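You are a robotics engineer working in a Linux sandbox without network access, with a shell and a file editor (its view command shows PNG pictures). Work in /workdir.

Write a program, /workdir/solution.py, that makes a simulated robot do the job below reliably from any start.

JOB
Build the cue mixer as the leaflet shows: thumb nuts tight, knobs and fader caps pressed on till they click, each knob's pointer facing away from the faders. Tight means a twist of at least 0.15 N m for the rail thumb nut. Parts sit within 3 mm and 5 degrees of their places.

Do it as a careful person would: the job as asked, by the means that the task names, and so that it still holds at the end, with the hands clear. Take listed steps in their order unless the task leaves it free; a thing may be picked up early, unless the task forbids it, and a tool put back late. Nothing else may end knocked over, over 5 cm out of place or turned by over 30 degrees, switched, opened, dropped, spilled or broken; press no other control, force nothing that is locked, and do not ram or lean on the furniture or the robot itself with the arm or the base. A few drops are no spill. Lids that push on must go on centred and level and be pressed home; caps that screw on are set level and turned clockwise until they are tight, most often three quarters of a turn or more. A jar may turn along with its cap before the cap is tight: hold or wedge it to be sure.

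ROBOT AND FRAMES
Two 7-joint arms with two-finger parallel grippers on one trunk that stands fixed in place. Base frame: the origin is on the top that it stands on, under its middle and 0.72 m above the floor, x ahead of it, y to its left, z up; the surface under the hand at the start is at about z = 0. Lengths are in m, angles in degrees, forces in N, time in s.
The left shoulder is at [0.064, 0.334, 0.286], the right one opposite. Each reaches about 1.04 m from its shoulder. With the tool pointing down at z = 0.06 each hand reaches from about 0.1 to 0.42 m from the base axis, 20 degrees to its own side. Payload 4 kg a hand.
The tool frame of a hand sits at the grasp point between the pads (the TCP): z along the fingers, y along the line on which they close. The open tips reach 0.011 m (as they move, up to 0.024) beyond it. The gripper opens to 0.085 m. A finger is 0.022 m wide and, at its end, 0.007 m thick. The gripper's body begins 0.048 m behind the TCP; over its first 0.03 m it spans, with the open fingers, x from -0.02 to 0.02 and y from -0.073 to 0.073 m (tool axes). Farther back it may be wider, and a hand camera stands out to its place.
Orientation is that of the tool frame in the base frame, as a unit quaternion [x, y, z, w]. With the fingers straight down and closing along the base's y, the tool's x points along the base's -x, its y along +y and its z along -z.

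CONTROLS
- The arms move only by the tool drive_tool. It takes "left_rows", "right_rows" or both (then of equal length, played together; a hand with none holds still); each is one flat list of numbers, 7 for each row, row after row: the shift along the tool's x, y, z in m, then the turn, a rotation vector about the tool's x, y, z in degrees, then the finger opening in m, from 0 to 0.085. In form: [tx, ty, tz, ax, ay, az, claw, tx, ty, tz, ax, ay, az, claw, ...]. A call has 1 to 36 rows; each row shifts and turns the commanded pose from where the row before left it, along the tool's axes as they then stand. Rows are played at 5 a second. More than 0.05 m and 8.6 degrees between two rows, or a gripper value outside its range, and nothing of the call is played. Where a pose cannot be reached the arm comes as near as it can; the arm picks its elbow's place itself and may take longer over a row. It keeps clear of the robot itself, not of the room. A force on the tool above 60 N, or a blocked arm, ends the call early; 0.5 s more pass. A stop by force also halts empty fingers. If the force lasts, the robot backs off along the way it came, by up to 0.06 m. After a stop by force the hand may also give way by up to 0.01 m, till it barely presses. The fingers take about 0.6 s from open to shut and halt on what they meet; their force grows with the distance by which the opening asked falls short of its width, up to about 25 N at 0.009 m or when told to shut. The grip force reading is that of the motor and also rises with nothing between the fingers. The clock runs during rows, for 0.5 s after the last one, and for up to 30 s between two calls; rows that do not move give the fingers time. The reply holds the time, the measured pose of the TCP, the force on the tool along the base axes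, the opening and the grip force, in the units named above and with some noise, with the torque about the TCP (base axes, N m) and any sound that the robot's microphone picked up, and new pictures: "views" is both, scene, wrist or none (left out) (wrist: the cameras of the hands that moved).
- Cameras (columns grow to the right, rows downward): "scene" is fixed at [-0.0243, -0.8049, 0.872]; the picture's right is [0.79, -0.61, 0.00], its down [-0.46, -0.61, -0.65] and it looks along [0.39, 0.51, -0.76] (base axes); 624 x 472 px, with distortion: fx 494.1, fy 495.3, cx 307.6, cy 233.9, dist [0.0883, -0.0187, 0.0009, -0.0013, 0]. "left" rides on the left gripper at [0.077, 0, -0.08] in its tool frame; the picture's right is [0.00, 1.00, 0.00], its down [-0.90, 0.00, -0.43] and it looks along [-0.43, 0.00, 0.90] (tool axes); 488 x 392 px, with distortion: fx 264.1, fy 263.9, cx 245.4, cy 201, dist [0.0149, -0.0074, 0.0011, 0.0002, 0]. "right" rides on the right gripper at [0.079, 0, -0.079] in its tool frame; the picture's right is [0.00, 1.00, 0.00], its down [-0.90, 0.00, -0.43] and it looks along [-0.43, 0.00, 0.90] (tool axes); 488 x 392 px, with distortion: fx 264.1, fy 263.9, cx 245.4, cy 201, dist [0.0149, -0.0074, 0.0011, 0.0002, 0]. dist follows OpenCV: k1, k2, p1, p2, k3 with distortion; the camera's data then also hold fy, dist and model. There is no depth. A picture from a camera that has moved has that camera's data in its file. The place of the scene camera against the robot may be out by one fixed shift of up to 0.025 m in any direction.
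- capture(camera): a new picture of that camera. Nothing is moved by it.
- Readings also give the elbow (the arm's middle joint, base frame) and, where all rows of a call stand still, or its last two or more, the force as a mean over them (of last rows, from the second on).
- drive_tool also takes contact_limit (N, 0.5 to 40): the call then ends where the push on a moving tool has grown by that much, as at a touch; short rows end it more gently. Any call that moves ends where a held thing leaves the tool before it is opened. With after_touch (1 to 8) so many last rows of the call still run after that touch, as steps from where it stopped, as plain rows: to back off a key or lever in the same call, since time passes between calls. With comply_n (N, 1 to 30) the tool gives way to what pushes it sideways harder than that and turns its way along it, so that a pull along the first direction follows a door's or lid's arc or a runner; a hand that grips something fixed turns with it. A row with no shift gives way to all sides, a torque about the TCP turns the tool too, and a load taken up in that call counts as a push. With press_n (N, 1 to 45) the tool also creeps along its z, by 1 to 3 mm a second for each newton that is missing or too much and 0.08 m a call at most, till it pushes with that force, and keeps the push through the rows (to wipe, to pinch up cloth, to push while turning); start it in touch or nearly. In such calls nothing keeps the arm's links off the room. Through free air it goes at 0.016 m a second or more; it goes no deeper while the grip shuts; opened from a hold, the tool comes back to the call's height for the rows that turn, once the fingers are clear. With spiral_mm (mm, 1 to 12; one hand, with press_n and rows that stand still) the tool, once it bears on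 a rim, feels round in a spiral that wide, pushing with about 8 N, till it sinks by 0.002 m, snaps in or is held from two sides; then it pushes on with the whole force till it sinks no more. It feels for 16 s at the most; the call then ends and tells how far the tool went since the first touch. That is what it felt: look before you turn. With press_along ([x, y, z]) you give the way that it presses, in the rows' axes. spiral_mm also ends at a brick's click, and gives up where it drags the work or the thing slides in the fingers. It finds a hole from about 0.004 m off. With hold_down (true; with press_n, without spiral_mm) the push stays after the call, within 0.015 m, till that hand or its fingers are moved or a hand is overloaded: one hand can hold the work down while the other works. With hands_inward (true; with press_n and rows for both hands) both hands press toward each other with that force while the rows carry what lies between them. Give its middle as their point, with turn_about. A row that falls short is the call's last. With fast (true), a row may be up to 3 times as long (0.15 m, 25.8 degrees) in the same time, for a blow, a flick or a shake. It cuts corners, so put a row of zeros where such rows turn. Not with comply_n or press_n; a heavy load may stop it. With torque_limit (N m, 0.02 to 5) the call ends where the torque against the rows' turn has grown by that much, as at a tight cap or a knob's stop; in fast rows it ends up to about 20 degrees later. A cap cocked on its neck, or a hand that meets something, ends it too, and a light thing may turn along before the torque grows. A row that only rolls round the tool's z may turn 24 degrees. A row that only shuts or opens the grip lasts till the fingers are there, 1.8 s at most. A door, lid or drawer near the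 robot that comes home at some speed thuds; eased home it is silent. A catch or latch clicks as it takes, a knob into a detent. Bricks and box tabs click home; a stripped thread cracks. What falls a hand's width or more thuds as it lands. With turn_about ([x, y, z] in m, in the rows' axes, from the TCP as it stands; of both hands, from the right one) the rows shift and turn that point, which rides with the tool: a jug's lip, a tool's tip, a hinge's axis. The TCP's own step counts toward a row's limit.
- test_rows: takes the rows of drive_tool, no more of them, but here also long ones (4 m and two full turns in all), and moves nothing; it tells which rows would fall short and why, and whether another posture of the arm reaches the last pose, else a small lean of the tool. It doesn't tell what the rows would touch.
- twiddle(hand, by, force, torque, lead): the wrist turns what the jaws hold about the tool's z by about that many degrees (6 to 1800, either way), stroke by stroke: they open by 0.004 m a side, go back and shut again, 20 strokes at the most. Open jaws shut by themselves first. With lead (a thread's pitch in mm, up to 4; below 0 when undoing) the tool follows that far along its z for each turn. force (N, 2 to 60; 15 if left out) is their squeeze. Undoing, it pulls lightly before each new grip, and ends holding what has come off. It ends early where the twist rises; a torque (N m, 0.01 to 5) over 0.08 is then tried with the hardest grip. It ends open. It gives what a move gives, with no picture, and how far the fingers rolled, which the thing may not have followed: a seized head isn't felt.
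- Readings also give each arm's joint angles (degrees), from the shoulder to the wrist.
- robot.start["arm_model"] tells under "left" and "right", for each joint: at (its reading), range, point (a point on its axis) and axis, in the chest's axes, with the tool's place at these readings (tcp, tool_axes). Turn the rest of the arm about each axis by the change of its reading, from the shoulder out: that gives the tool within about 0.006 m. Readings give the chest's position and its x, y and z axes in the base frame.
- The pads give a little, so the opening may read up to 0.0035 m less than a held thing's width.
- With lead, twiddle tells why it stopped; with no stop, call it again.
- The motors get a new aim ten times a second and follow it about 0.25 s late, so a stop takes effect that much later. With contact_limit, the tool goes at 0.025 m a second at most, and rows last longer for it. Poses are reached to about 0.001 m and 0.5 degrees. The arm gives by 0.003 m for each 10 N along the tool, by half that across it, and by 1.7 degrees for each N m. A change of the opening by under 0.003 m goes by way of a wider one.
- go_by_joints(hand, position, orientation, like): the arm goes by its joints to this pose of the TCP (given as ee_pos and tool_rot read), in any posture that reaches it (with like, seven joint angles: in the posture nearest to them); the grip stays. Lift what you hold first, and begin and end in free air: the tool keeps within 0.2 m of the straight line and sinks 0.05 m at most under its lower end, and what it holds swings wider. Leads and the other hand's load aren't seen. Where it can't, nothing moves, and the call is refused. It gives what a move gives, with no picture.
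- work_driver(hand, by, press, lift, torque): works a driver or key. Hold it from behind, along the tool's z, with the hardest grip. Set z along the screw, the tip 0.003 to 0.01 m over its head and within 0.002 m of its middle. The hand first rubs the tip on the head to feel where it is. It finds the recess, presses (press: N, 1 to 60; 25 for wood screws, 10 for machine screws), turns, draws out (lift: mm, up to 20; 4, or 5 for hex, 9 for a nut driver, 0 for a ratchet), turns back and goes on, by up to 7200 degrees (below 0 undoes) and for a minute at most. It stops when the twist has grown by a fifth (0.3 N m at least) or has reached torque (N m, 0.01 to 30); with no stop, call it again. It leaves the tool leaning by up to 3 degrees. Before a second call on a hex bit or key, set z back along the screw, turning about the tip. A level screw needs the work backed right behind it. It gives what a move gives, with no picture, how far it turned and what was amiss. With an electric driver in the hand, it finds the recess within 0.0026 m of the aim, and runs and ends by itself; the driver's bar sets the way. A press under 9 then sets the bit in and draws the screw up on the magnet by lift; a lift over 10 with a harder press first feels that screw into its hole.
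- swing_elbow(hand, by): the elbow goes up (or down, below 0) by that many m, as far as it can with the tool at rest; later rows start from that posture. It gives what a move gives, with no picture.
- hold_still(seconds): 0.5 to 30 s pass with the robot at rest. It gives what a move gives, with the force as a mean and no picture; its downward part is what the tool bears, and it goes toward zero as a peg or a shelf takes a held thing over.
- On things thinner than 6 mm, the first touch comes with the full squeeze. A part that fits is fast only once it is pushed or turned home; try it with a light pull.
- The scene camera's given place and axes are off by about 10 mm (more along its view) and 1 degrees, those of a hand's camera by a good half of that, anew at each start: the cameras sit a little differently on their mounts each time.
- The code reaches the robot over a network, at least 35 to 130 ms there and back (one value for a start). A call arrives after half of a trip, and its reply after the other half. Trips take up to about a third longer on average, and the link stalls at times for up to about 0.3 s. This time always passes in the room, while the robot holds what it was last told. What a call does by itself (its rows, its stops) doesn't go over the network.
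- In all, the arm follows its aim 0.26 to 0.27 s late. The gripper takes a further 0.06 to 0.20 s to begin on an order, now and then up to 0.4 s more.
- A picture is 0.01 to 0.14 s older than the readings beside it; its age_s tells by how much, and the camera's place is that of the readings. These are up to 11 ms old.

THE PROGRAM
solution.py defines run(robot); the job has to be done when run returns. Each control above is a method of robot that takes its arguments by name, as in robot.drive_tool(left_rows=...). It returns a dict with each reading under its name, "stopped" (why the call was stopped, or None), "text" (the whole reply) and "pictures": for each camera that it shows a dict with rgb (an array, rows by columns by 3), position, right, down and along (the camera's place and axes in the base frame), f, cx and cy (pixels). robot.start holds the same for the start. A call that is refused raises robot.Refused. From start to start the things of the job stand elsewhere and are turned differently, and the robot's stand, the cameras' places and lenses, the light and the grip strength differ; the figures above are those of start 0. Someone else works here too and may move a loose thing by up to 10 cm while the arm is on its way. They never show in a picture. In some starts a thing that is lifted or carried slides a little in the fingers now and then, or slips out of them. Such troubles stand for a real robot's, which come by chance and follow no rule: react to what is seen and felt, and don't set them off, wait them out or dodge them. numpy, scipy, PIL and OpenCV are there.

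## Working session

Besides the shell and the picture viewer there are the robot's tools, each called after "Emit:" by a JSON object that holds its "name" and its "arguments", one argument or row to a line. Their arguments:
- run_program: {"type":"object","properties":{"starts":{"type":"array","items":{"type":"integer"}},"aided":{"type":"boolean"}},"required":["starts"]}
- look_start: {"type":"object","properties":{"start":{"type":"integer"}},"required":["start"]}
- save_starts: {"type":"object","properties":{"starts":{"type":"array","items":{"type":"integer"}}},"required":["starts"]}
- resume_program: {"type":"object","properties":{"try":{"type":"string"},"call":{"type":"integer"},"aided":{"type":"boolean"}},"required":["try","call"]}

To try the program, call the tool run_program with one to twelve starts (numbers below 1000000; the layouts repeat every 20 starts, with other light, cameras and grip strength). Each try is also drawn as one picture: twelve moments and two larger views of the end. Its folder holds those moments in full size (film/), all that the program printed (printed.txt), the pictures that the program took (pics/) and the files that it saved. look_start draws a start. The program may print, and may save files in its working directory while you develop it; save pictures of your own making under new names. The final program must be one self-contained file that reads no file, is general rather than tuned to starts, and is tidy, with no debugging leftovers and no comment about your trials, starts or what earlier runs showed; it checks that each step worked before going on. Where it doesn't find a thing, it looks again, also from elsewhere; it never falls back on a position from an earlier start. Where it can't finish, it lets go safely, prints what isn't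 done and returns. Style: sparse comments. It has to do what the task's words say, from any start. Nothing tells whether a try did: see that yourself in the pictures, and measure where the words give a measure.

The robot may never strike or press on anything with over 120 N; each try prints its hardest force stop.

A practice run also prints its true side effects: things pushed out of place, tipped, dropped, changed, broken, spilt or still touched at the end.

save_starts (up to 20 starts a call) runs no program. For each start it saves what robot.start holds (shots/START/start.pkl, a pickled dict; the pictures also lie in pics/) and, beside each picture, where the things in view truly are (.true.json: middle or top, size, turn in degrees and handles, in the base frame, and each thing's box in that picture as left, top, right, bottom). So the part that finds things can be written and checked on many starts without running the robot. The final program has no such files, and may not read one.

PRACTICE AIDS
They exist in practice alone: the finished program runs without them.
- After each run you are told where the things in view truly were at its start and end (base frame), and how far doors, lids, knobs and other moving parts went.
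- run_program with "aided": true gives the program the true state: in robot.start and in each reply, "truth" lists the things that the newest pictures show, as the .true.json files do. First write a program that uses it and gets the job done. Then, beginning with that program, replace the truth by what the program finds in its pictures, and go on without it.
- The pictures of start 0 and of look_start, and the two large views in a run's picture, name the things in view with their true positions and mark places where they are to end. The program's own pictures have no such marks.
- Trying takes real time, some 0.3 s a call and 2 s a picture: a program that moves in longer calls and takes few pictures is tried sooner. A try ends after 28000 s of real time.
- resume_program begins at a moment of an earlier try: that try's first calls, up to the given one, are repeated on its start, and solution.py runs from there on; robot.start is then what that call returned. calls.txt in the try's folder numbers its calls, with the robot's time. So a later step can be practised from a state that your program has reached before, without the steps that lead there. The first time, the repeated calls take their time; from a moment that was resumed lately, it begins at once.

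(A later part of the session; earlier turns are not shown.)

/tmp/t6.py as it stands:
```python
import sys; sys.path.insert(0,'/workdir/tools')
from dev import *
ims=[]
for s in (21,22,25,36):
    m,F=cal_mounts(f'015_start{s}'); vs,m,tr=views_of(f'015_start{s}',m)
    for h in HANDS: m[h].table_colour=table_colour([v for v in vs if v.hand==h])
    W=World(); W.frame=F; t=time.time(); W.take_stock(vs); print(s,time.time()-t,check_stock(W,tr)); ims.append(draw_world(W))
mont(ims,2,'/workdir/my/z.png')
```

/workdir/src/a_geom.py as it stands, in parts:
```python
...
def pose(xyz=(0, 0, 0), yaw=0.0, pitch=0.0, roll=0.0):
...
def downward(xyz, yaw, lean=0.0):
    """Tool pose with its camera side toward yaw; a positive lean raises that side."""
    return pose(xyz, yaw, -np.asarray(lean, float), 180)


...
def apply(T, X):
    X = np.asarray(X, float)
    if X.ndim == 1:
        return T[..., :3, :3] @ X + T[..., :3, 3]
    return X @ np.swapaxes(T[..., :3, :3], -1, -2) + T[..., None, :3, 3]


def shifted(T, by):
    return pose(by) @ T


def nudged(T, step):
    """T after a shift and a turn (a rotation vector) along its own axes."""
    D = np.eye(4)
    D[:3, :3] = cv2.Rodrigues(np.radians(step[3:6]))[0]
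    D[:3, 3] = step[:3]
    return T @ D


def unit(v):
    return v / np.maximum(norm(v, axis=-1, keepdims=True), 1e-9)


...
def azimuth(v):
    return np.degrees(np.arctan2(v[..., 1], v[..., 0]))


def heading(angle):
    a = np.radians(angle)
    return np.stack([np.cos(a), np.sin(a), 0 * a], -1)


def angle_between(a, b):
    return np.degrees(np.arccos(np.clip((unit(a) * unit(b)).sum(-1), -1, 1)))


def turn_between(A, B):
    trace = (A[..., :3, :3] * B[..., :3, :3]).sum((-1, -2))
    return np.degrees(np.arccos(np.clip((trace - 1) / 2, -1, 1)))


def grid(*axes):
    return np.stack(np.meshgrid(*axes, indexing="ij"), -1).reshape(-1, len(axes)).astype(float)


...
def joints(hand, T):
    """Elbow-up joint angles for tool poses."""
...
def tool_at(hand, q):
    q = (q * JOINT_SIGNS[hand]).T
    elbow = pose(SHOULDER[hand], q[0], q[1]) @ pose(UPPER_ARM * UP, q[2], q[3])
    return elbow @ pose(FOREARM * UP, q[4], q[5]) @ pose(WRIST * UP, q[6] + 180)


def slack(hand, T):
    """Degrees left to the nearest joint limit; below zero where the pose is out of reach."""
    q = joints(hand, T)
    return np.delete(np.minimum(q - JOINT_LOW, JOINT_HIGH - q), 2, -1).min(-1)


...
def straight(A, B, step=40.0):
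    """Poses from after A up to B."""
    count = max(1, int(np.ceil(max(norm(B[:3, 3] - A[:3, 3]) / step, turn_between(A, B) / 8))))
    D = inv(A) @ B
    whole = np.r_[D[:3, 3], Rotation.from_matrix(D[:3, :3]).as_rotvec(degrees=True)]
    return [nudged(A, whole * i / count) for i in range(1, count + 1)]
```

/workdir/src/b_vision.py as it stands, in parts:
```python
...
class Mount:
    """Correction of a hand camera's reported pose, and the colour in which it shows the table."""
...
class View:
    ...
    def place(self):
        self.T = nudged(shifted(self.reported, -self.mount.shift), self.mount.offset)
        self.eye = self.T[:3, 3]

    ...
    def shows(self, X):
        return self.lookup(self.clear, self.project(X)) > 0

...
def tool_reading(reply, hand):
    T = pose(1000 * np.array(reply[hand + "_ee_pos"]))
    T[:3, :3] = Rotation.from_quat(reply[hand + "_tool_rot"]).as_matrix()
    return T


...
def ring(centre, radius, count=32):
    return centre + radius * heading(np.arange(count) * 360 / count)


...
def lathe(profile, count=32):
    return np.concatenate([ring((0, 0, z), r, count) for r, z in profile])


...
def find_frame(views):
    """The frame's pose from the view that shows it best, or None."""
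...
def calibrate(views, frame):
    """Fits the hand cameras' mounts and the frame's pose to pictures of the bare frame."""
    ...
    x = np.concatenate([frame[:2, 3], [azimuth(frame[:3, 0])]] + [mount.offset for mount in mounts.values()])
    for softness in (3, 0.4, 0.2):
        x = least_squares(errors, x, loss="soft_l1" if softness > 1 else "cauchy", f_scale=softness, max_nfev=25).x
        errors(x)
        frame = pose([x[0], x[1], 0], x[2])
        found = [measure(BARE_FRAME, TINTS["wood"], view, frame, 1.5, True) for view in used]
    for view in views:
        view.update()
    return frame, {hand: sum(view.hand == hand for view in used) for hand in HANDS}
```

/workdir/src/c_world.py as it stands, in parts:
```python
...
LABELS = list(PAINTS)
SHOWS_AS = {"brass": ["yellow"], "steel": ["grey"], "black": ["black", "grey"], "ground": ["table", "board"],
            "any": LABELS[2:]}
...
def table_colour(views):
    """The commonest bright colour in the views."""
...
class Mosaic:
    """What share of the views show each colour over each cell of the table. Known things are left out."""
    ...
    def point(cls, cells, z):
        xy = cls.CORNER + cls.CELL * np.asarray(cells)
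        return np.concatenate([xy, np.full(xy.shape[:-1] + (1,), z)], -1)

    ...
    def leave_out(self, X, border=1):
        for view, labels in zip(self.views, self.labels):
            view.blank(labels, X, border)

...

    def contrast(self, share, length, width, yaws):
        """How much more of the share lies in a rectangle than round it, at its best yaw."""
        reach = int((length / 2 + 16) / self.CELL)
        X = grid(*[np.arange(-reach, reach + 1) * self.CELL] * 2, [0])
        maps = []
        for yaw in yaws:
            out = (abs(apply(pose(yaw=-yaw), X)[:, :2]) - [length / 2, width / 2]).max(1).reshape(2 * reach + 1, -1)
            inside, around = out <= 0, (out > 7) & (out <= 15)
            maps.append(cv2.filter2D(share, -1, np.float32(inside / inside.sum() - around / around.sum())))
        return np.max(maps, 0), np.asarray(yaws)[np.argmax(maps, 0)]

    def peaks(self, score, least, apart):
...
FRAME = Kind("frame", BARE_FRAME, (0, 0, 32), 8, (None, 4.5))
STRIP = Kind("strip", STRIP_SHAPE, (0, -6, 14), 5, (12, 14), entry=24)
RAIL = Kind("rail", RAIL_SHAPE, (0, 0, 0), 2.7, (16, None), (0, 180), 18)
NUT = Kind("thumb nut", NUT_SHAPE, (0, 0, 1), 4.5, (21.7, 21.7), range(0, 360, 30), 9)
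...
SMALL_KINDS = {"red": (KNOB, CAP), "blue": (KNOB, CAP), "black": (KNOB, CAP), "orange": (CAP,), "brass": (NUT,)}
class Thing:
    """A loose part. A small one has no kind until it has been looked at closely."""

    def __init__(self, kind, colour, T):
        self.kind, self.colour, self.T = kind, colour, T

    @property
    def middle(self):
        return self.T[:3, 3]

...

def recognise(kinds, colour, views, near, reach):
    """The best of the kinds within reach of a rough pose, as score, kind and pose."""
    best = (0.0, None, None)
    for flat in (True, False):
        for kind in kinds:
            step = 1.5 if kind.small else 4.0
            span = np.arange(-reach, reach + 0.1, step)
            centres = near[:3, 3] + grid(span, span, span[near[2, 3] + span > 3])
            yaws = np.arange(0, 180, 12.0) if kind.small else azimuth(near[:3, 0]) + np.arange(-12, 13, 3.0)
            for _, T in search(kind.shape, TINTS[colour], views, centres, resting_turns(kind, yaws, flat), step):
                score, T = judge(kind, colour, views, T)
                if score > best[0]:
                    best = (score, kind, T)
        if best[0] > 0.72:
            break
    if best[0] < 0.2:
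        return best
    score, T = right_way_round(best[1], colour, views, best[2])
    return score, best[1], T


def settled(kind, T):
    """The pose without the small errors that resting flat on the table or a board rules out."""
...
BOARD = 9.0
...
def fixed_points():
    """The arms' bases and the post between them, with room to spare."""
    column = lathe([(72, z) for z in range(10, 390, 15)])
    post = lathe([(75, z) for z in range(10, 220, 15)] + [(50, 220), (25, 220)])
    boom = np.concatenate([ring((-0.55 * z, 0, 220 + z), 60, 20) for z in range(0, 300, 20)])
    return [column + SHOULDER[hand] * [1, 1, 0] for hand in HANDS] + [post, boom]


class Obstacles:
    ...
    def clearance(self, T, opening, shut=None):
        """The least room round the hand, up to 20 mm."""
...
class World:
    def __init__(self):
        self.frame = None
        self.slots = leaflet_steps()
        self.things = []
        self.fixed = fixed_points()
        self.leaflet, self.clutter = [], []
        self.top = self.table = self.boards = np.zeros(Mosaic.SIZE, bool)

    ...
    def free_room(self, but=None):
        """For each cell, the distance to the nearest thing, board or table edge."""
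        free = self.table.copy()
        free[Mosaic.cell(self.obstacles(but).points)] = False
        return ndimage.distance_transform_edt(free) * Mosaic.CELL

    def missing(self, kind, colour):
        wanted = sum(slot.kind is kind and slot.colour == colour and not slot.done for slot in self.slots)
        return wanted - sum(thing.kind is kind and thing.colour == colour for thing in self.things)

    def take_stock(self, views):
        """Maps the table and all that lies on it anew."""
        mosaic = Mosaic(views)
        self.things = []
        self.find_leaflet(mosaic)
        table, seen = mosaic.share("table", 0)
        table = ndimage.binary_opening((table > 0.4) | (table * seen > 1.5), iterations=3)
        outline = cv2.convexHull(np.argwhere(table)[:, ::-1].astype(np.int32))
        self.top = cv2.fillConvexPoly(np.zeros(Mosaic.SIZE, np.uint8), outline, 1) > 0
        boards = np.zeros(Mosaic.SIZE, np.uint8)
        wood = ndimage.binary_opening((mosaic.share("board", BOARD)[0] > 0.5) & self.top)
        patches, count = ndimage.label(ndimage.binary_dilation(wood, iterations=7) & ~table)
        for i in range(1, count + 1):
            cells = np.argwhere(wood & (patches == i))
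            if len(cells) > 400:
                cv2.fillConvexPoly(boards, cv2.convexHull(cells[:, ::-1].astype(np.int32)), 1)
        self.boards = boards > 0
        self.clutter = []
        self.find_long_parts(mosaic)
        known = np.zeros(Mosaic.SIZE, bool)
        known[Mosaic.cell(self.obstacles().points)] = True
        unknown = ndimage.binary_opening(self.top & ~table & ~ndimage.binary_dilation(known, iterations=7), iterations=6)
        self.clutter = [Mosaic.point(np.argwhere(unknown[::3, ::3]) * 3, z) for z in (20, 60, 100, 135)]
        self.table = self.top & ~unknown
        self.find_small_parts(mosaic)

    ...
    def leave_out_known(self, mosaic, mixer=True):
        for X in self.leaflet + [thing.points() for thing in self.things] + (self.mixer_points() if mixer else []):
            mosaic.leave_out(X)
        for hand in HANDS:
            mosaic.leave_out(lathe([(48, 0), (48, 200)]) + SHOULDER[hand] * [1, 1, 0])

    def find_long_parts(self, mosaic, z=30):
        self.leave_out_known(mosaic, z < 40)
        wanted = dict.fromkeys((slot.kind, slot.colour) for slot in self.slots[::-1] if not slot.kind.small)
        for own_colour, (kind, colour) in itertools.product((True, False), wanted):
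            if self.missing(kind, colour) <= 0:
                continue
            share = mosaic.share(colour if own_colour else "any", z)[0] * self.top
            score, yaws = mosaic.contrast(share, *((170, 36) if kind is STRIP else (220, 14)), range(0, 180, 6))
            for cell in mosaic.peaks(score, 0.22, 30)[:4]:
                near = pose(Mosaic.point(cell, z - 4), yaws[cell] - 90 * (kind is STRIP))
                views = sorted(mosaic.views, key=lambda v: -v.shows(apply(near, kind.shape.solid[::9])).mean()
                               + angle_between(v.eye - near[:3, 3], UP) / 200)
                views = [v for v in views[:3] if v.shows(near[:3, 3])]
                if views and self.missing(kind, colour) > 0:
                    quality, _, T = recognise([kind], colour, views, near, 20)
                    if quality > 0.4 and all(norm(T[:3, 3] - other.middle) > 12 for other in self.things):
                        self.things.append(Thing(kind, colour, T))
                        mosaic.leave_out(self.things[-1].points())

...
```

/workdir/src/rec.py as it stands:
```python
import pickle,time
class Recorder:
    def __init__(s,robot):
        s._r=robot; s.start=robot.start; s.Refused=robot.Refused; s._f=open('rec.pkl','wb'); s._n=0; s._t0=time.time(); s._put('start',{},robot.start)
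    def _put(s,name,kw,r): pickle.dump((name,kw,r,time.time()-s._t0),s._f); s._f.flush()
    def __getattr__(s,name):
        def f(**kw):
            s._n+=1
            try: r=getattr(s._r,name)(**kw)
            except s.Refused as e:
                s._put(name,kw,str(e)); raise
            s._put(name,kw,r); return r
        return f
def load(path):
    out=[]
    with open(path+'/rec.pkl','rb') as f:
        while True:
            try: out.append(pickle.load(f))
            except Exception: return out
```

View /workdir/my/z.png

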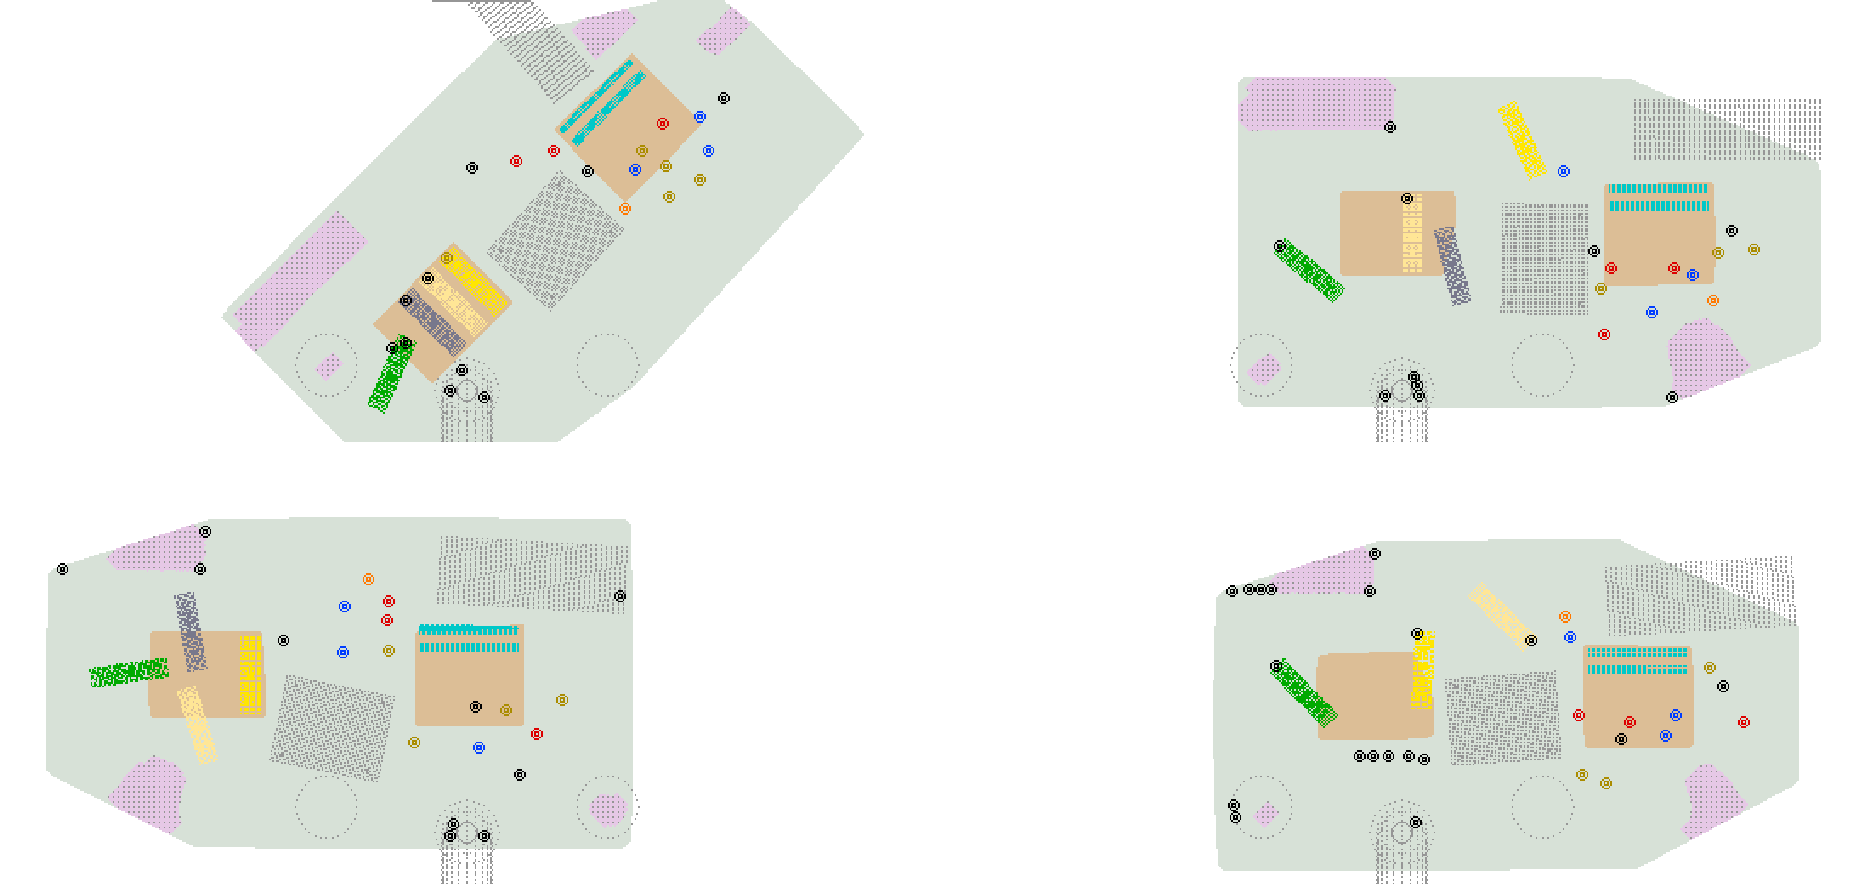

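```bash
cd /workdir; python3 - <<'E'
p='src/c_world.py'; s=open(p).read()
s=s.replace('"brass": ["yellow"]','"brass": ["yellow", "cream"]')
s=s.replace('''        unknown = ndimage.binary_opening(self.top & ~table & ~ndimage.binary_dilation(known, iterations=7), iterations=6)
''','''        known = ndimage.binary_fill_holes(ndimage.binary_dilation(known, iterations=7))
        unknown = ndimage.binary_opening(self.top & (seen > 0) & ~table & ~known, iterations=6)
''')
a=s.index('    def find_long_parts'); 
s=s[:a]+'''    def doubt(self, colour, at):
        """How often a close look there has not found a part of that colour."""
        return sum(c == colour and norm((at - where)[:2]) < 15 for c, where in self.not_found)

    def find_long_parts(self, mosaic, z=30):
        self.leave_out_known(mosaic, z < 40)
        wanted = dict.fromkeys((slot.kind, slot.colour) for slot in self.slots[::-1] if not slot.kind.small)
        for own_colour, (kind, colour) in itertools.product((True, False), wanted):
            for _ in range(self.missing(kind, colour)):
                share = mosaic.share(colour if own_colour else "any", z)[0] * self.top
                score, yaws = mosaic.contrast(share, *((170, 36) if kind is STRIP else (220, 14)), range(0, 180, 6))
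                best = (0.7 if own_colour else 0.5, None)
                for cell in mosaic.peaks(score, 0.25, 30)[:3]:
                    T = pose(Mosaic.point(cell, z - 4), yaws[cell] - 90 * (kind is STRIP))
                    views = sorted(mosaic.views, key=lambda v: angle_between(v.eye - T[:3, 3], UP) / 200
                                   - v.shows(apply(T, kind.shape.solid[::9])).mean())
                    quality, _, fit = recognise([kind], colour, views[:3], T, 20, 0.45)
                    merit = (score[cell] + quality) / (1 + 0.5 * self.doubt(colour, T[:3, 3]))
                    if merit > best[0]:
                        best = (merit, fit if quality > 0.4 else T)
                    if merit > 1:
                        break
                if best[1] is not None:
                    self.things.append(Thing(kind, colour, best[1]))
                    mosaic.leave_out(self.things[-1].points())

    def find_small_parts(self, mosaic):
        taken = np.zeros(Mosaic.SIZE, bool)
        points = self.obstacles().points
        taken[Mosaic.cell(points[(points[:, 2] > BOARD + 0.5) & (points[:, 2] < 100)])] = True
        taken = ndimage.binary_fill_holes(ndimage.binary_closing(taken, iterations=3))
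        allowed = ndimage.binary_erosion(self.table, iterations=4) & ~taken
        allowed &= ndimage.uniform_filter(mosaic.share("ground", 9)[0], 15) > 0.25
        spots = []
        for z, colour in itertools.product((9, 18), SMALL_KINDS):
            share, seen = mosaic.share(colour, z)
            score = mosaic.contrast(share, 16, 16, [0], 2)[0] * allowed * seen / (seen + 0.3)
            spots += [(score[cell], colour, Mosaic.point(cell, z)) for cell in mosaic.peaks(score, 0.33, 17)]
        for score, colour, at in sorted(spots, key=lambda spot: -spot[0]):
            if self.doubt(colour, at) < 3 and all(norm((at - thing.middle)[:2]) > 17 for thing in self.things):
                self.things.append(Thing(None, colour, pose(at), score))
'''
s=s.replace('''    def contrast(self, share, length, width, yaws):''','''    def contrast(self, share, length, width, yaws, apart=1):''').replace('- around / around.sum()','- apart * around / around.sum()')
s=s.replace('''    def __init__(self, kind, colour, T):
        self.kind, self.colour, self.T = kind, colour, T
''','''    def __init__(self, kind, colour, T, certainty=1.0):
        self.kind, self.colour, self.T, self.certainty = kind, colour, T, certainty
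''')
s=s.replace('def recognise(kinds, colour, views, near, reach):','def recognise(kinds, colour, views, near, reach, enough=0.72):').replace('if best[0] > 0.72:','if best[0] > enough:')
s=s.replace('''        self.things = []
        self.fixed''','''        self.things, self.not_found = [], []
        self.fixed''')
s=s.replace('''    column = lathe([(72, z) for z in range(10, 390, 15)])
    post = lathe([(75, z) for z in range(10, 220, 15)] + [(50, 220), (25, 220)])''','''    foot = [(r, 10) for r in range(0, 70, 10)]
    column = lathe(foot + [(72, z) for z in range(10, 390, 15)])
    post = lathe(foot + [(75, z) for z in range(10, 220, 15)] + [(50, 220), (25, 220)])''')
open(p,'w').write(s)
E
cat > src/d_plan.py <<'E'


# ---------------------------------------------------------------- planning

CARRY_HEIGHT = 78.0
LOOK_OPENING = 20.0
CAMERA = pose((78, 0, -79.5), pitch=-25.5) @ pose(yaw=90)


class Move:
    """One pick and place. grip is the tool's pose in the part's frame, target the part's pose at the end."""

    def __init__(self, hand, grip, width, opening, target, release, cost):
        self.hand, self.grip, self.width, self.opening = hand, grip, width, opening
        self.target, self.release, self.cost = target, release, cost


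def grips(kind, up_now, up_after, leans):
    """Tool poses in the part's frame that keep the fingertips off the ground at both ends, with widths and costs."""
    spins = azimuth(up_now) + np.arange(0, 360, 15) if kind.round else np.arange(0, 360, 90)
    spin, lean, short = grid(spins, leans, [0, 2.5, 5]).T
    across_x = (spin // 90 % 2).astype(int)
    width = np.array(kind.widths, float)[across_x]
    G = downward(kind.hold, spin, lean)
    G[:, :3, 3] += (kind.depth - short)[:, None] * G[:, :3, 2]
    floors = [(up, (kind.shape.solid @ up).min()) for up in (up_now, up_after)] + [(UP, 6.7)] * (kind is STRIP)
    for up, floor in floors:
        lowest = G[:, :3, 3] @ up - 11 * abs(G[:, :3, 0] @ up) - (width / 2 + 12) * abs(G[:, :3, 1] @ up)
        G[:, :3, 3] += np.maximum(floor + 1.9 - lowest, 0)[:, None] * up
    aside, off_centre, depth = np.einsum("ni,nij->jn", G[:, :3, 3] - kind.hold, G[:, :3, :3])
    G[:, :3, 3] -= off_centre[:, None] * G[:, :3, 1] + 24.2 * G[:, :3, 2]
    cost = 0.3 * (kind.depth - depth) + 0.05 * abs(aside) + 0.4 * across_x * (kind is STRIP)
    keep = (depth > -2.6) & (abs(aside) < 8) & (G[:, :3, 2] @ up_now < -0.3) & (G[:, :3, 2] @ up_after < -0.3)
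    return G[keep], width[keep], cost[keep]


def above(T, rise):
    """T raised without moving along the line on which the fingers close."""
    across = T[..., :3, 1]
    return shifted(T, rise * unit(UP - across * across[..., 2:]))


def rise_to_carry(kind, T):
    return max(CARRY_HEIGHT - apply(T, kind.shape.solid)[:, 2].min(), 28.0) if kind is not FRAME else 50.0


def reach_cost(hand, T, rise):
    room = np.minimum(slack(hand, T), slack(hand, above(T, rise)))
    return np.where(room > 0, np.maximum(0, 1 - room / 15), np.inf)


def finger_room(obstacles, T, rise, width, gaps):
    """The first of the openings that fits at T and on the way down to it, and a cost for tightness."""
    for gap in gaps:
        room = obstacles.clearance(T, width + gap, width)
        if room > 0.9:
            higher = min(obstacles.clearance(above(T, r), width + gap) for r in (5, rise / 2, rise))
            if higher > 0.9:
                return width + gap, 0.12 * (gaps[0] - gap) + 0.15 * max(0, 6 - higher)
    return None, np.inf


def cheapest(kind, obstacles, T, options, accept=None, patience=150):
    """The cheapest of (cost, hand, grip, width, target) that the fingers have room for."""
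    best, at_pick = None, {}
    for cost, hand, G, width, target in sorted(options, key=lambda option: option[0]):
        if not patience or cost > (best.cost - 0.1 if best else 1e9):
            break
        if G.tobytes() not in at_pick:
            at_pick[G.tobytes()] = finger_room(obstacles, T @ G, rise_to_carry(kind, T), width, (12, 8, 4.5))
        opening, tight = at_pick[G.tobytes()]
        if opening:
            patience -= 1
            release, tight_after = finger_room(obstacles, target @ G, rise_to_carry(kind, target), width, (8, 4.5))
            cost += tight + tight_after
            if release and (not best or cost < best.cost) and (not accept or accept(target)):
                best = Move(hand, G, width, opening, target, release, cost)
    return best


def plan_fitting(kind, obstacles, T, goal, hand_costs):
    """A move that brings the part to its place with the tool upright there, or None."""
    G, width, cost = grips(kind, T[2, :3], UP, [0])
    options = []
    for hand, target in itertools.product(HANDS, goal @ pose(yaw=kind.spins)):
        if len(G):
            roll = joints(hand, target @ G)[:, 6]
            total = (cost + hand_costs[hand] + reach_cost(hand, T @ G, rise_to_carry(kind, T))
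                     + reach_cost(hand, target @ G, rise_to_carry(kind, target))
                     + abs(roll - joints(hand, T @ G)[:, 6]) / 400 + abs(roll) / (100 if kind is NUT else 600))
            options += [(total[i], hand, G[i], width[i], target) for i in np.flatnonzero(np.isfinite(total))]
    return cheapest(kind, obstacles, T, options)


def free_spots(world, thing):
    room = world.free_room(thing)[::6, ::6]
    for need in ((45, 30, 20) if thing.kind.small else (thing.kind.shape.radius + 12, thing.kind.shape.radius, 50)):
        if (room > need).sum() > 25:
            break
    return Mosaic.point(6 * np.argwhere(room > need), 0)


def resting_poses(kind, up, spots):
    """The part on each spot of the table with that one of its directions up, in twelve turns."""
    R = nudged(np.eye(4), np.r_[0, 0, 0, unit(np.cross(up + [1e-6, 0, 0], UP)) * angle_between(up, UP)])
    height = -(kind.shape.solid @ up).min()
    return (pose((spots + height * UP)[:, None], np.arange(0, 360, 30.0)) @ R).reshape(-1, 4, 4)


def plan_regrasp(world, obstacles, thing, goal, hand_costs):
    """A move that leaves the part on the table, more upright or within better reach, or None."""
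    kind, T, up = thing.kind, thing.T, thing.T[2, :3]
    spots = free_spots(world, thing)
    onward = np.full(len(spots), np.inf)
    for hand in HANDS:
        if np.isfinite(upright_cost(hand, goal[:3, 3] + 20 * UP, 30)):
            onward = np.minimum(onward, hand_costs[hand] + 2 * upright_cost(hand, spots + 40 * UP, 90))
    onward = np.minimum(onward, 6) + (norm(spots - thing.middle, axis=1) + 0.5 * norm(spots - goal[:3, 3], axis=1)) / 300
    best = np.argsort(onward)[:200]
    best = np.r_[best[:30], best[30::5]]
    spots, onward = spots[best], np.repeat(onward[best], 12)
    sides = heading(azimuth(up) * kind.round + np.array([0, 180] if kind is STRIP else [0, 90, 180, 270]))
    rests = [UP] + sorted(sides, key=lambda side: -side @ up) * (up[2] < 0.7) + [-UP] * (up[2] < -0.7)
    for rest in rests:
        targets = resting_poses(kind, rest, spots)
        G, width, cost = grips(kind, up, rest, np.arange(-180, 180, 6))
        tilt, tilt_after = angle_between(G[:, :3, 2], -up), angle_between(G[:, :3, 2], -rest)
        cost = cost + (tilt / 40) ** 2 + (tilt_after / 60) ** 2
        options = []
        for hand in HANDS if len(G) else ():
            total = cost + hand_costs[hand] + reach_cost(hand, T @ G, rise_to_carry(kind, T))
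            usable = (i for i in np.argsort(total)[:600] if np.isfinite(total[i])
                      and finger_room(obstacles, T @ G[i], rise_to_carry(kind, T), width[i], (4.5,))[0])
            for i in itertools.islice(usable, 8):
                turn = abs(joints(hand, targets @ G[i]) - joints(hand, T @ G[i])).max(1)
                each = total[i] + onward + turn / 150 + 2 * reach_cost(hand, targets @ G[i], CARRY_HEIGHT)
                options += [(each[j], hand, G[i], width[i], targets[j]) for j in np.flatnonzero(np.isfinite(each))]

        def helps(target):
            return obstacles.distance(apply(target, kind.shape.solid)) > 8 and (
                rest[2] < 0.5 or plan_fitting(kind, obstacles, target, goal, hand_costs))

        move = cheapest(kind, obstacles, T, options, helps, 500)
        if move:
            return move
    return None


def upright_cost(hand, at, rise):
    return reach_cost(hand, downward(at, azimuth(at - SHOULDER[hand])), rise)


def plan_route(hand, start, goal, obstacles, opening, load=None):
    """Poses to go to by the joints, one after the other, the last being the goal; or None."""
    here = tool_at(hand, start[None])[0]
    between = tool_at(hand, (start + joints(hand, goal))[None] / 2)[0]

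    def raised(T, up, out):
        return shifted(T, up * UP + out * heading(azimuth(T[:3, 3] - SHOULDER[hand])))

    def room_at(T):
        room = obstacles.clearance(T, opening)
        if load is not None:
            room = min(room, obstacles.distance(apply(T, load)), apply(T, load)[:, 2].min() - BOARD)
        return room

    routes = [[]]
    for up, out in [(30, 0), (80, 0), (40, -100), (40, 100), (160, 0), (140, -150), (100, 180), (260, -100), (240, -250)]:
        routes += [[raised(between, up, out)], [raised(here, up, out), raised(goal, up, out)]]
    need = min(12.0, room_at(here) - 1.5, room_at(goal) - 1.5)
    best = (min(need - 2, 2.0), None)
    for route in routes:
        if any(slack(hand, T) < 0 for T in route):
            continue
        room, ends = np.inf, [start] + [joints(hand, T) for T in route + [goal]]
        for a, b in zip(ends, ends[1:]):
            count = int(abs(b - a) @ [0.4, 0.3, 0.1, 0.2, 0.1, 0.15, 0.08]) + 3
            for T in tool_at(hand, np.linspace(a, b, count)[1:]):
                room = min(room, room_at(T))
                if room <= best[0]:
                    break
        if room >= need:
            return route + [goal]
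        if room > best[0]:
            best = (room, route + [goal])
    return best[1]


def viewpoints(hand, X, distance, slant):
    """Tool poses from which the hand's camera has the points X in view and does not shade them, with costs."""
    target = X.mean(0)
    bearing, yaw, lean, tilt, far = grid(np.arange(0, 360, 20), np.arange(0, 360, 30), [5, 25, 42],
                                         [0.5 * slant, slant, 1.4 * slant], [1, 1.3, 1.7]).T
    sight = np.sin(np.radians(tilt))[:, None] * heading(bearing) + np.cos(np.radians(tilt))[:, None] * UP
    T = downward(target + distance * far[:, None] * sight, bearing + yaw, lean) @ pose(-CAMERA[:3, 3])
    Y = apply(inv(T @ CAMERA), X)
    x, y = np.moveaxis(Y[..., :2] / np.maximum(Y[..., 2:], 1), -1, 0)
    cut_off = ((abs(x) > 0.84) | (y < -0.66) | (y > np.where(abs(x) > 0.35, 0.25, 0.08))).mean(1)
    shade = sum(np.maximum(0, 1 - angle_between(apply(T, z * UP) - target, UP) / 40) for z in (0, -80, -200))
    cost = 3 * (far - 1) + abs(tilt - slant) / 15 + 0.8 * shade + 8 * cut_off
    keep = (cut_off < 0.3) & (slack(hand, T) > 2) & (apply(T, 24 * UP)[:, 2] > 62)
    return T[keep], sight[keep], cost[keep]
E
cat > src/e_arms.py <<'E'


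# ---------------------------------------------------------------- moving the arms

class Setback(Exception):
    """A step did not go as planned."""


class Slipped(Setback):
    """The held part has left the fingers."""


class Arms:
    def __init__(self, robot, world):
        self.robot, self.world, self.reply = robot, world, robot.start
        self.mounts = {hand: Mount() for hand in HANDS}
        self.aim = {hand: tool_reading(robot.start, hand) for hand in HANDS}
        self.claw = {hand: 85.0 for hand in HANDS}
        self.parked = set()
        self.hand = HANDS[0]
        self.held = self.move = None

    @property
    def tool(self):
        return tool_reading(self.reply, self.hand)

    @property
    def opening(self):
        return 1000 * self.reply[self.hand + "_opening"]

    def angles(self, hand):
        return np.array(self.reply[hand + "_joint angles"])

    def call(self, control, **arguments):
        try:
            self.reply = getattr(self.robot, control)(**arguments)
        except self.robot.Refused as refusal:
            raise Setback(f"{control} was refused: {refusal}") from None
        if self.held and ("left the tool" in self.reply["text"] or self.opening < 0.4 * self.move.width):
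            self.aim[self.hand] = self.tool
            raise Slipped(f"the {self.held.kind.name} slipped out")
        return self.reply

    def drive(self, T=None, claw=None, step=25.0, still=0, **options):
        """Goes straight to T, then stands still for some rows. Tells whether it got there."""
        hand = self.hand
        if claw is not None:
            self.claw[hand] = claw
        path = [self.aim[hand]] + ([] if T is None else straight(self.aim[hand], T, step))
        path += path[-1:] * still
        rows = [np.r_[D[:3, 3] / 1000, Rotation.from_matrix(D[:3, :3]).as_rotvec(degrees=True), self.claw[hand] / 1000]
                for D in inv(np.array(path[:-1])) @ np.array(path[1:])]
        reply = self.call("drive_tool", **{hand + "_rows": np.concatenate(rows).round(7).tolist()}, **options)
        self.aim[hand] = path[-1]
        if "press_n" in options or "is now the measured" in reply["text"]:
            self.aim[hand] = self.tool
        elif reply["stopped"]:
            way = unit(path[-1][:3, 3] - path[0][:3, 3])
            self.aim[hand] = shifted(path[0], way * (way @ (self.tool[:3, 3] - path[0][:3, 3])))
        return not reply["stopped"] and norm(self.tool[:3, 3] - path[-1][:3, 3]) < 4

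    def fingers(self, opening):
        if abs(self.claw[self.hand] - opening) > 1:
            self.drive(claw=opening, still=1)

    def hop(self, T):
        reply = self.call("go_by_joints", hand=self.hand, position=(T[:3, 3] / 1000).tolist(),
                          orientation=Rotation.from_matrix(T[:3, :3]).as_quat().tolist(), like=joints(self.hand, T).tolist())
        arrived = not reply["stopped"] and norm(self.tool[:3, 3] - T[:3, 3]) < 5 and turn_between(self.tool, T) < 3
        self.aim[self.hand] = T if arrived else self.tool
        if not arrived:
            raise Setback(f"the arm fell short: {reply['stopped']}")

    def travel(self, T, obstacles=None):
        load = apply(inv(self.move.grip), self.held.kind.shape.solid[::5]) if self.held else None
        route = plan_route(self.hand, self.angles(self.hand), T, obstacles or self.world.obstacles(self.held),
                           self.opening, load)
        if route is None:
            raise Setback("no clear way for the arm")
        self.parked.discard(self.hand)
        for stop in route:
            self.hop(stop)

    def use(self, hand):
        """Makes this the working hand, with the other one out of its way."""
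        for other in set(HANDS) - {hand} - self.parked:
            self.park(other)
        self.hand = hand

    def park(self, hand):
        self.hand = hand
        self.travel(downward(beside(hand, 96, 340), 96 * SIDE[hand]))
        self.parked.add(hand)

    def picture(self):
        self.drive(still=1, views="wrist")
        return View(self.hand, self.reply, self.mounts[self.hand])

    def look_at(self, X, count, distance, slant=30, earlier=()):
        """Pictures of the points X from directions well apart."""
        obstacles, target = self.world.obstacles(self.held), X.mean(0)
        poses, sights, costs = viewpoints(self.hand, X, distance, slant)
        beyond = np.arange(norm(X - target, axis=1).max() + 14, distance, 8)[:, None]
        views = []
        if not self.held and self.claw[self.hand] > 40:
            self.fingers(LOOK_OPENING)
        for _ in range(count + 3 if len(poses) else 0):
            total = costs + abs(joints(self.hand, poses) - self.angles(self.hand)).max(1) / 120
            for view in [*earlier, *views]:
                total += 4 * np.maximum(0, 1 - angle_between(sights, view.eye - target) / (1.6 * slant))
            best = (np.inf, None)
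            for i in np.argsort(total)[:400]:
                if total[i] >= best[0]:
                    break
                if obstacles.clearance(poses[i], self.opening) > (19 if self.held else 12):
                    hidden = len(beyond) and obstacles.distance(target + beyond * sights[i]) < 10
                    best = min(best, (total[i] + 3 * hidden, i))
            if best[1] is None:
                break
            costs[best[1]] = np.inf
            try:
                self.travel(poses[best[1]], obstacles)
                views.append(self.picture())
            except Slipped:
                raise
            except Setback:
                costs[norm(poses[:, :3, 3] - poses[best[1], :3, 3], axis=1) < 70] += 2
            if len(views) == count:
                break
        return views


def beside(hand, outward, radius, z=360.0):
    return SHOULDER[hand] * [1, 1, 0] + radius * heading(outward * SIDE[hand]) + z * UP
E
cat > src/f_job.py <<'E'


# ---------------------------------------------------------------- the job

class Builder:
    def __init__(self, robot):
        self.world = World()
        self.arms = Arms(robot, self.world)
        self.surveys = 0
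        self.mishaps = dict.fromkeys(HANDS, 0)

    def survey(self):
        """Pictures of the whole table from high up, from other places each time."""
        arms, views = self.arms, []
        stations = [(-72, 360), (-48, 470), (-24, 340), (0, 540), (24, 340), (48, 500), (72, 360), (96, 420)]
        if self.surveys:
            stations = [(outward + (9, -9, 0)[self.surveys % 3], 860 - radius) for outward, radius in stations]
        self.surveys += 1
        for hand in sorted(HANDS, key=lambda h: SIDE[h] * arms.aim[h][1, 3]):
            arms.use(hand)
            arms.fingers(4)
            for outward, radius in stations[::-1] if hand in arms.parked else stations:
                try:
                    arms.travel(downward(beside(hand, outward, radius), (outward - 90) * SIDE[hand], 25))
                    views.append(arms.picture())
                except Setback:
                    continue
            if SIDE[hand] * azimuth(arms.aim[hand][:3, 3] - SHOULDER[hand]) > 85:
                arms.parked.add(hand)
        return views

    def get_ready(self):
        """Finds the frame, calibrates both hand cameras on it and maps the table."""
        arms, world = self.arms, self.world
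        for arms.hand in HANDS:
            arms.drive(shifted(arms.tool, max(1.0, 370 - arms.tool[2, 3]) * UP), claw=4)
        for _ in range(3):
            overview = self.survey()
            world.frame = find_frame(overview)
            if world.frame is not None:
                break
        else:
            raise Setback("the frame was not found")
        for hand, mount in arms.mounts.items():
            mount.table_colour = table_colour([view for view in overview if view.hand == hand])
        world.frame = calibrate(overview, world.frame)
        world.take_stock(overview)
        close = []
        for hand in sorted(HANDS, key=lambda h: h != arms.hand):
            arms.use(hand)
            close += arms.look_at(apply(world.frame, grid([-125, 0, 125], [-98, 0, 98], [39])), 5, 265, 24)
        world.frame = calibrate(overview + close, world.frame)
        world.take_stock(overview)

    def hand_costs(self):
        return {hand: 0.5 * (hand != self.arms.hand) + 0.8 * self.mishaps[hand] for hand in HANDS}

    def hand_for(self, at, goal=None):
        def cost(hand):
            total = self.hand_costs()[hand] + min(upright_cost(hand, at + 20 * UP, 70), 3)
            total += max(0, norm((at - SHOULDER[hand])[:2]) - 640) / 60
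            return total + (0 if goal is None else min(upright_cost(hand, goal + 20 * UP, 30), 1))

        return min(HANDS, key=cost)

    def inspect(self, thing, goal):
        """Looks closely at a part and updates its kind and pose. If it is not there, it is struck off."""
        self.arms.use(self.hand_for(thing.middle, goal))
        if thing.kind in (STRIP, RAIL):
            kinds, extent, distance, reach = [thing.kind], apply(thing.T, 1.05 * thing.kind.shape.hull), 235, 20
        else:
            kinds, extent, distance, reach = SMALL_KINDS[thing.colour], ring(thing.middle, 22, 6), 205, 12
        views = self.arms.look_at(extent, 3, distance, 32)
        score, kind, T = recognise(kinds, thing.colour, views, thing.T, reach) if len(views) > 1 else (0, None, None)
        if score < 0.33:
            self.world.things.remove(thing)
            self.world.not_found.append((thing.colour, thing.middle))
            return False
        thing.kind, thing.T, thing.certainty = kind, settled(kind, T), 1.0
        return True
E
sed -i 's/    return frame, {hand: sum(view.hand == hand for view in used) for hand in HANDS}/    return frame/' src/b_vision.py
cat > src/harness.py <<'E'
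import sys,glob,time,pickle,os,traceback
os.environ['OMP_NUM_THREADS']='1'; os.environ['OPENBLAS_NUM_THREADS']='1'
from rec import Recorder
for f in sorted(glob.glob('/workdir/src/[a-z]_*.py')): exec(compile(open(f).read(),f,'exec'))
cv2.setNumThreads(1)
np.set_printoptions(precision=2,suppress=True,linewidth=250)
LOG=open('log.txt','w'); REC=None; T0=time.time()
def log(*a): print(f'[{REC._n}]',*a,file=LOG,flush=True)
def collect(robot):
    global REC
    REC=robot=Recorder(robot); b=Builder(robot); b.get_ready(); W=b.world
    pickle.dump(({h:(m.offset,m.shift,m.table_colour) for h,m in b.arms.mounts.items()},W.frame),open('cal.pkl','wb'))
    log('ready',time.time()-T0,time.process_time()); out=[]
    for t in sorted(W.things,key=lambda t:t.middle[1]):
        n=REC._n; T=t.T.copy(); k=t.kind and t.kind.name
        try: ok=b.inspect(t,None)
        except Setback as e: log('setback',e); continue
        out.append((k,t.colour,T,n,REC._n,t.certainty)); log(t.colour,ok,t.kind and t.kind.name,t.middle,angle_between(t.T[:3,2],UP).round())
        pickle.dump(out,open('insp.pkl','wb'))
    import resource; print('real',round(time.time()-T0),'cpu',round(time.process_time()),'MB',resource.getrusage(0).ru_maxrss//1000)
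E
cat > solution.py <<'E'
import sys; sys.path.insert(0,'/workdir/src')
from harness import collect as run
E
python3 /tmp/t6.py
```

```text
21 4.323662996292114 ['black:4/3', 'vocal strip off [1. 1. 3.] dyaw -0 tilt 2/0', 'guitar strip off [0. 1. 4.] dyaw -0 tilt 6/4', 'clamp rail off [-27. -28.   0.] dyaw 0 tilt 3/0', 'rail thumb nut off [-1. -1. 10.] dyaw 0 tilt 0/0']
22 4.142498254776001 ['black:4/3', 'brass:3/4', 'master strip off [-1.  0.  1.] dyaw -180 tilt 4/0', 'rail thumb nut off [ 2. -1. 10.] dyaw 0 tilt 0/0', 'rail thumb nut off [-3.  6. 10.] dyaw 0 tilt 0/0', 'rail thumb nut off [183.   5.   1.] dyaw 0 tilt 0/0', 'guitar knob off [5. 0. 9.] dyaw 0 tilt 0/0']
25 4.223589658737183 ['black:4/3', 'clamp rail off [ 3. -0. -1.] dyaw 0 tilt 25/0']
36 4.239391088485718 ['black:4/3', 'master strip off [ 6. -1.  5.] dyaw -177 tilt 0/82', 'rail thumb nut off [-3.  1. 10.] dyaw 0 tilt 0/0', 'guitar knob off [-4. -1. -9.] dyaw 0 tilt 0/0']
```

```bash
cd /workdir; ls; ls src tools runs; wc -l src/*.py; cat solution.py; cat src/harness.py src/rec.py
```

```text
my
pics
runs
shots
solution.py
src
start0
tools
runs:
002_start1
003_start0
004_start15
005_start15
006_start15
007_start15
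008_start15
009_start15
010_start15
011_start15
012_start15
013_start15
014_start15
015_start21
015_start22
015_start25
015_start36
016_start2

src:
__pycache__
a_geom.py
b_vision.py
c_world.py
d_plan.py
e_arms.py
f_job.py
harness.py
rec.py

tools:
__pycache__
ba.py
base0.py
base1.py
base2.py
c15.py
dev.py
ef.py
fitframe.py
fitframe2.py
lay.py
mont.py
pics.py
sh.py
tr.py
  147 src/a_geom.py
  337 src/b_vision.py
  436 src/c_world.py
  202 src/d_plan.py
  134 src/e_arms.py
   80 src/f_job.py
   20 src/harness.py
   19 src/rec.py
 1375 total
import sys; sys.path.insert(0,'/workdir/src')
from harness import collect as run
import sys,glob,time,pickle,os,traceback
os.environ['OMP_NUM_THREADS']='1'; os.environ['OPENBLAS_NUM_THREADS']='1'
from rec import Recorder
for f in sorted(glob.glob('/workdir/src/[a-z]_*.py')): exec(compile(open(f).read(),f,'exec'))
cv2.setNumThreads(1)
np.set_printoptions(precision=2,suppress=True,linewidth=250)
LOG=open('log.txt','w'); REC=None; T0=time.time()
def log(*a): print(f'[{REC._n}]',*a,file=LOG,flush=True)
def collect(robot):
    global REC
    REC=robot=Recorder(robot); b=Builder(robot); b.get_ready(); W=b.world
    pickle.dump(({h:(m.offset,m.shift,m.table_colour) for h,m in b.arms.mounts.items()},W.frame),open('cal.pkl','wb'))
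    log('ready',time.time()-T0,time.process_time()); out=[]
    for t in sorted(W.things,key=lambda t:t.middle[1]):
        n=REC._n; T=t.T.copy(); k=t.kind and t.kind.name
        try: ok=b.inspect(t,None)
        except Setback as e: log('setback',e); continue
        out.append((k,t.colour,T,n,REC._n,t.certainty)); log(t.colour,ok,t.kind and t.kind.name,t.middle,angle_between(t.T[:3,2],UP).round())
        pickle.dump(out,open('insp.pkl','wb'))
    import resource; print('real',round(time.time()-T0),'cpu',round(time.process_time()),'MB',resource.getrusage(0).ru_maxrss//1000)
import pickle,time
class Recorder:
    def __init__(s,robot):
        s._r=robot; s.start=robot.start; s.Refused=robot.Refused; s._f=open('rec.pkl','wb'); s._n=0; s._t0=time.time(); s._put('start',{},robot.start)
    def _put(s,name,kw,r): pickle.dump((name,kw,r,time.time()-s._t0),s._f); s._f.flush()
    def __getattr__(s,name):
        def f(**kw):
            s._n+=1
            try: r=getattr(s._r,name)(**kw)
            except s.Refused as e:
                s._put(name,kw,str(e)); raise
            s._put(name,kw,r); return r
        return f
def load(path):
    out=[]
    with open(path+'/rec.pkl','rb') as f:
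        while True:
            try: out.append(pickle.load(f))
            except Exception: return out
```

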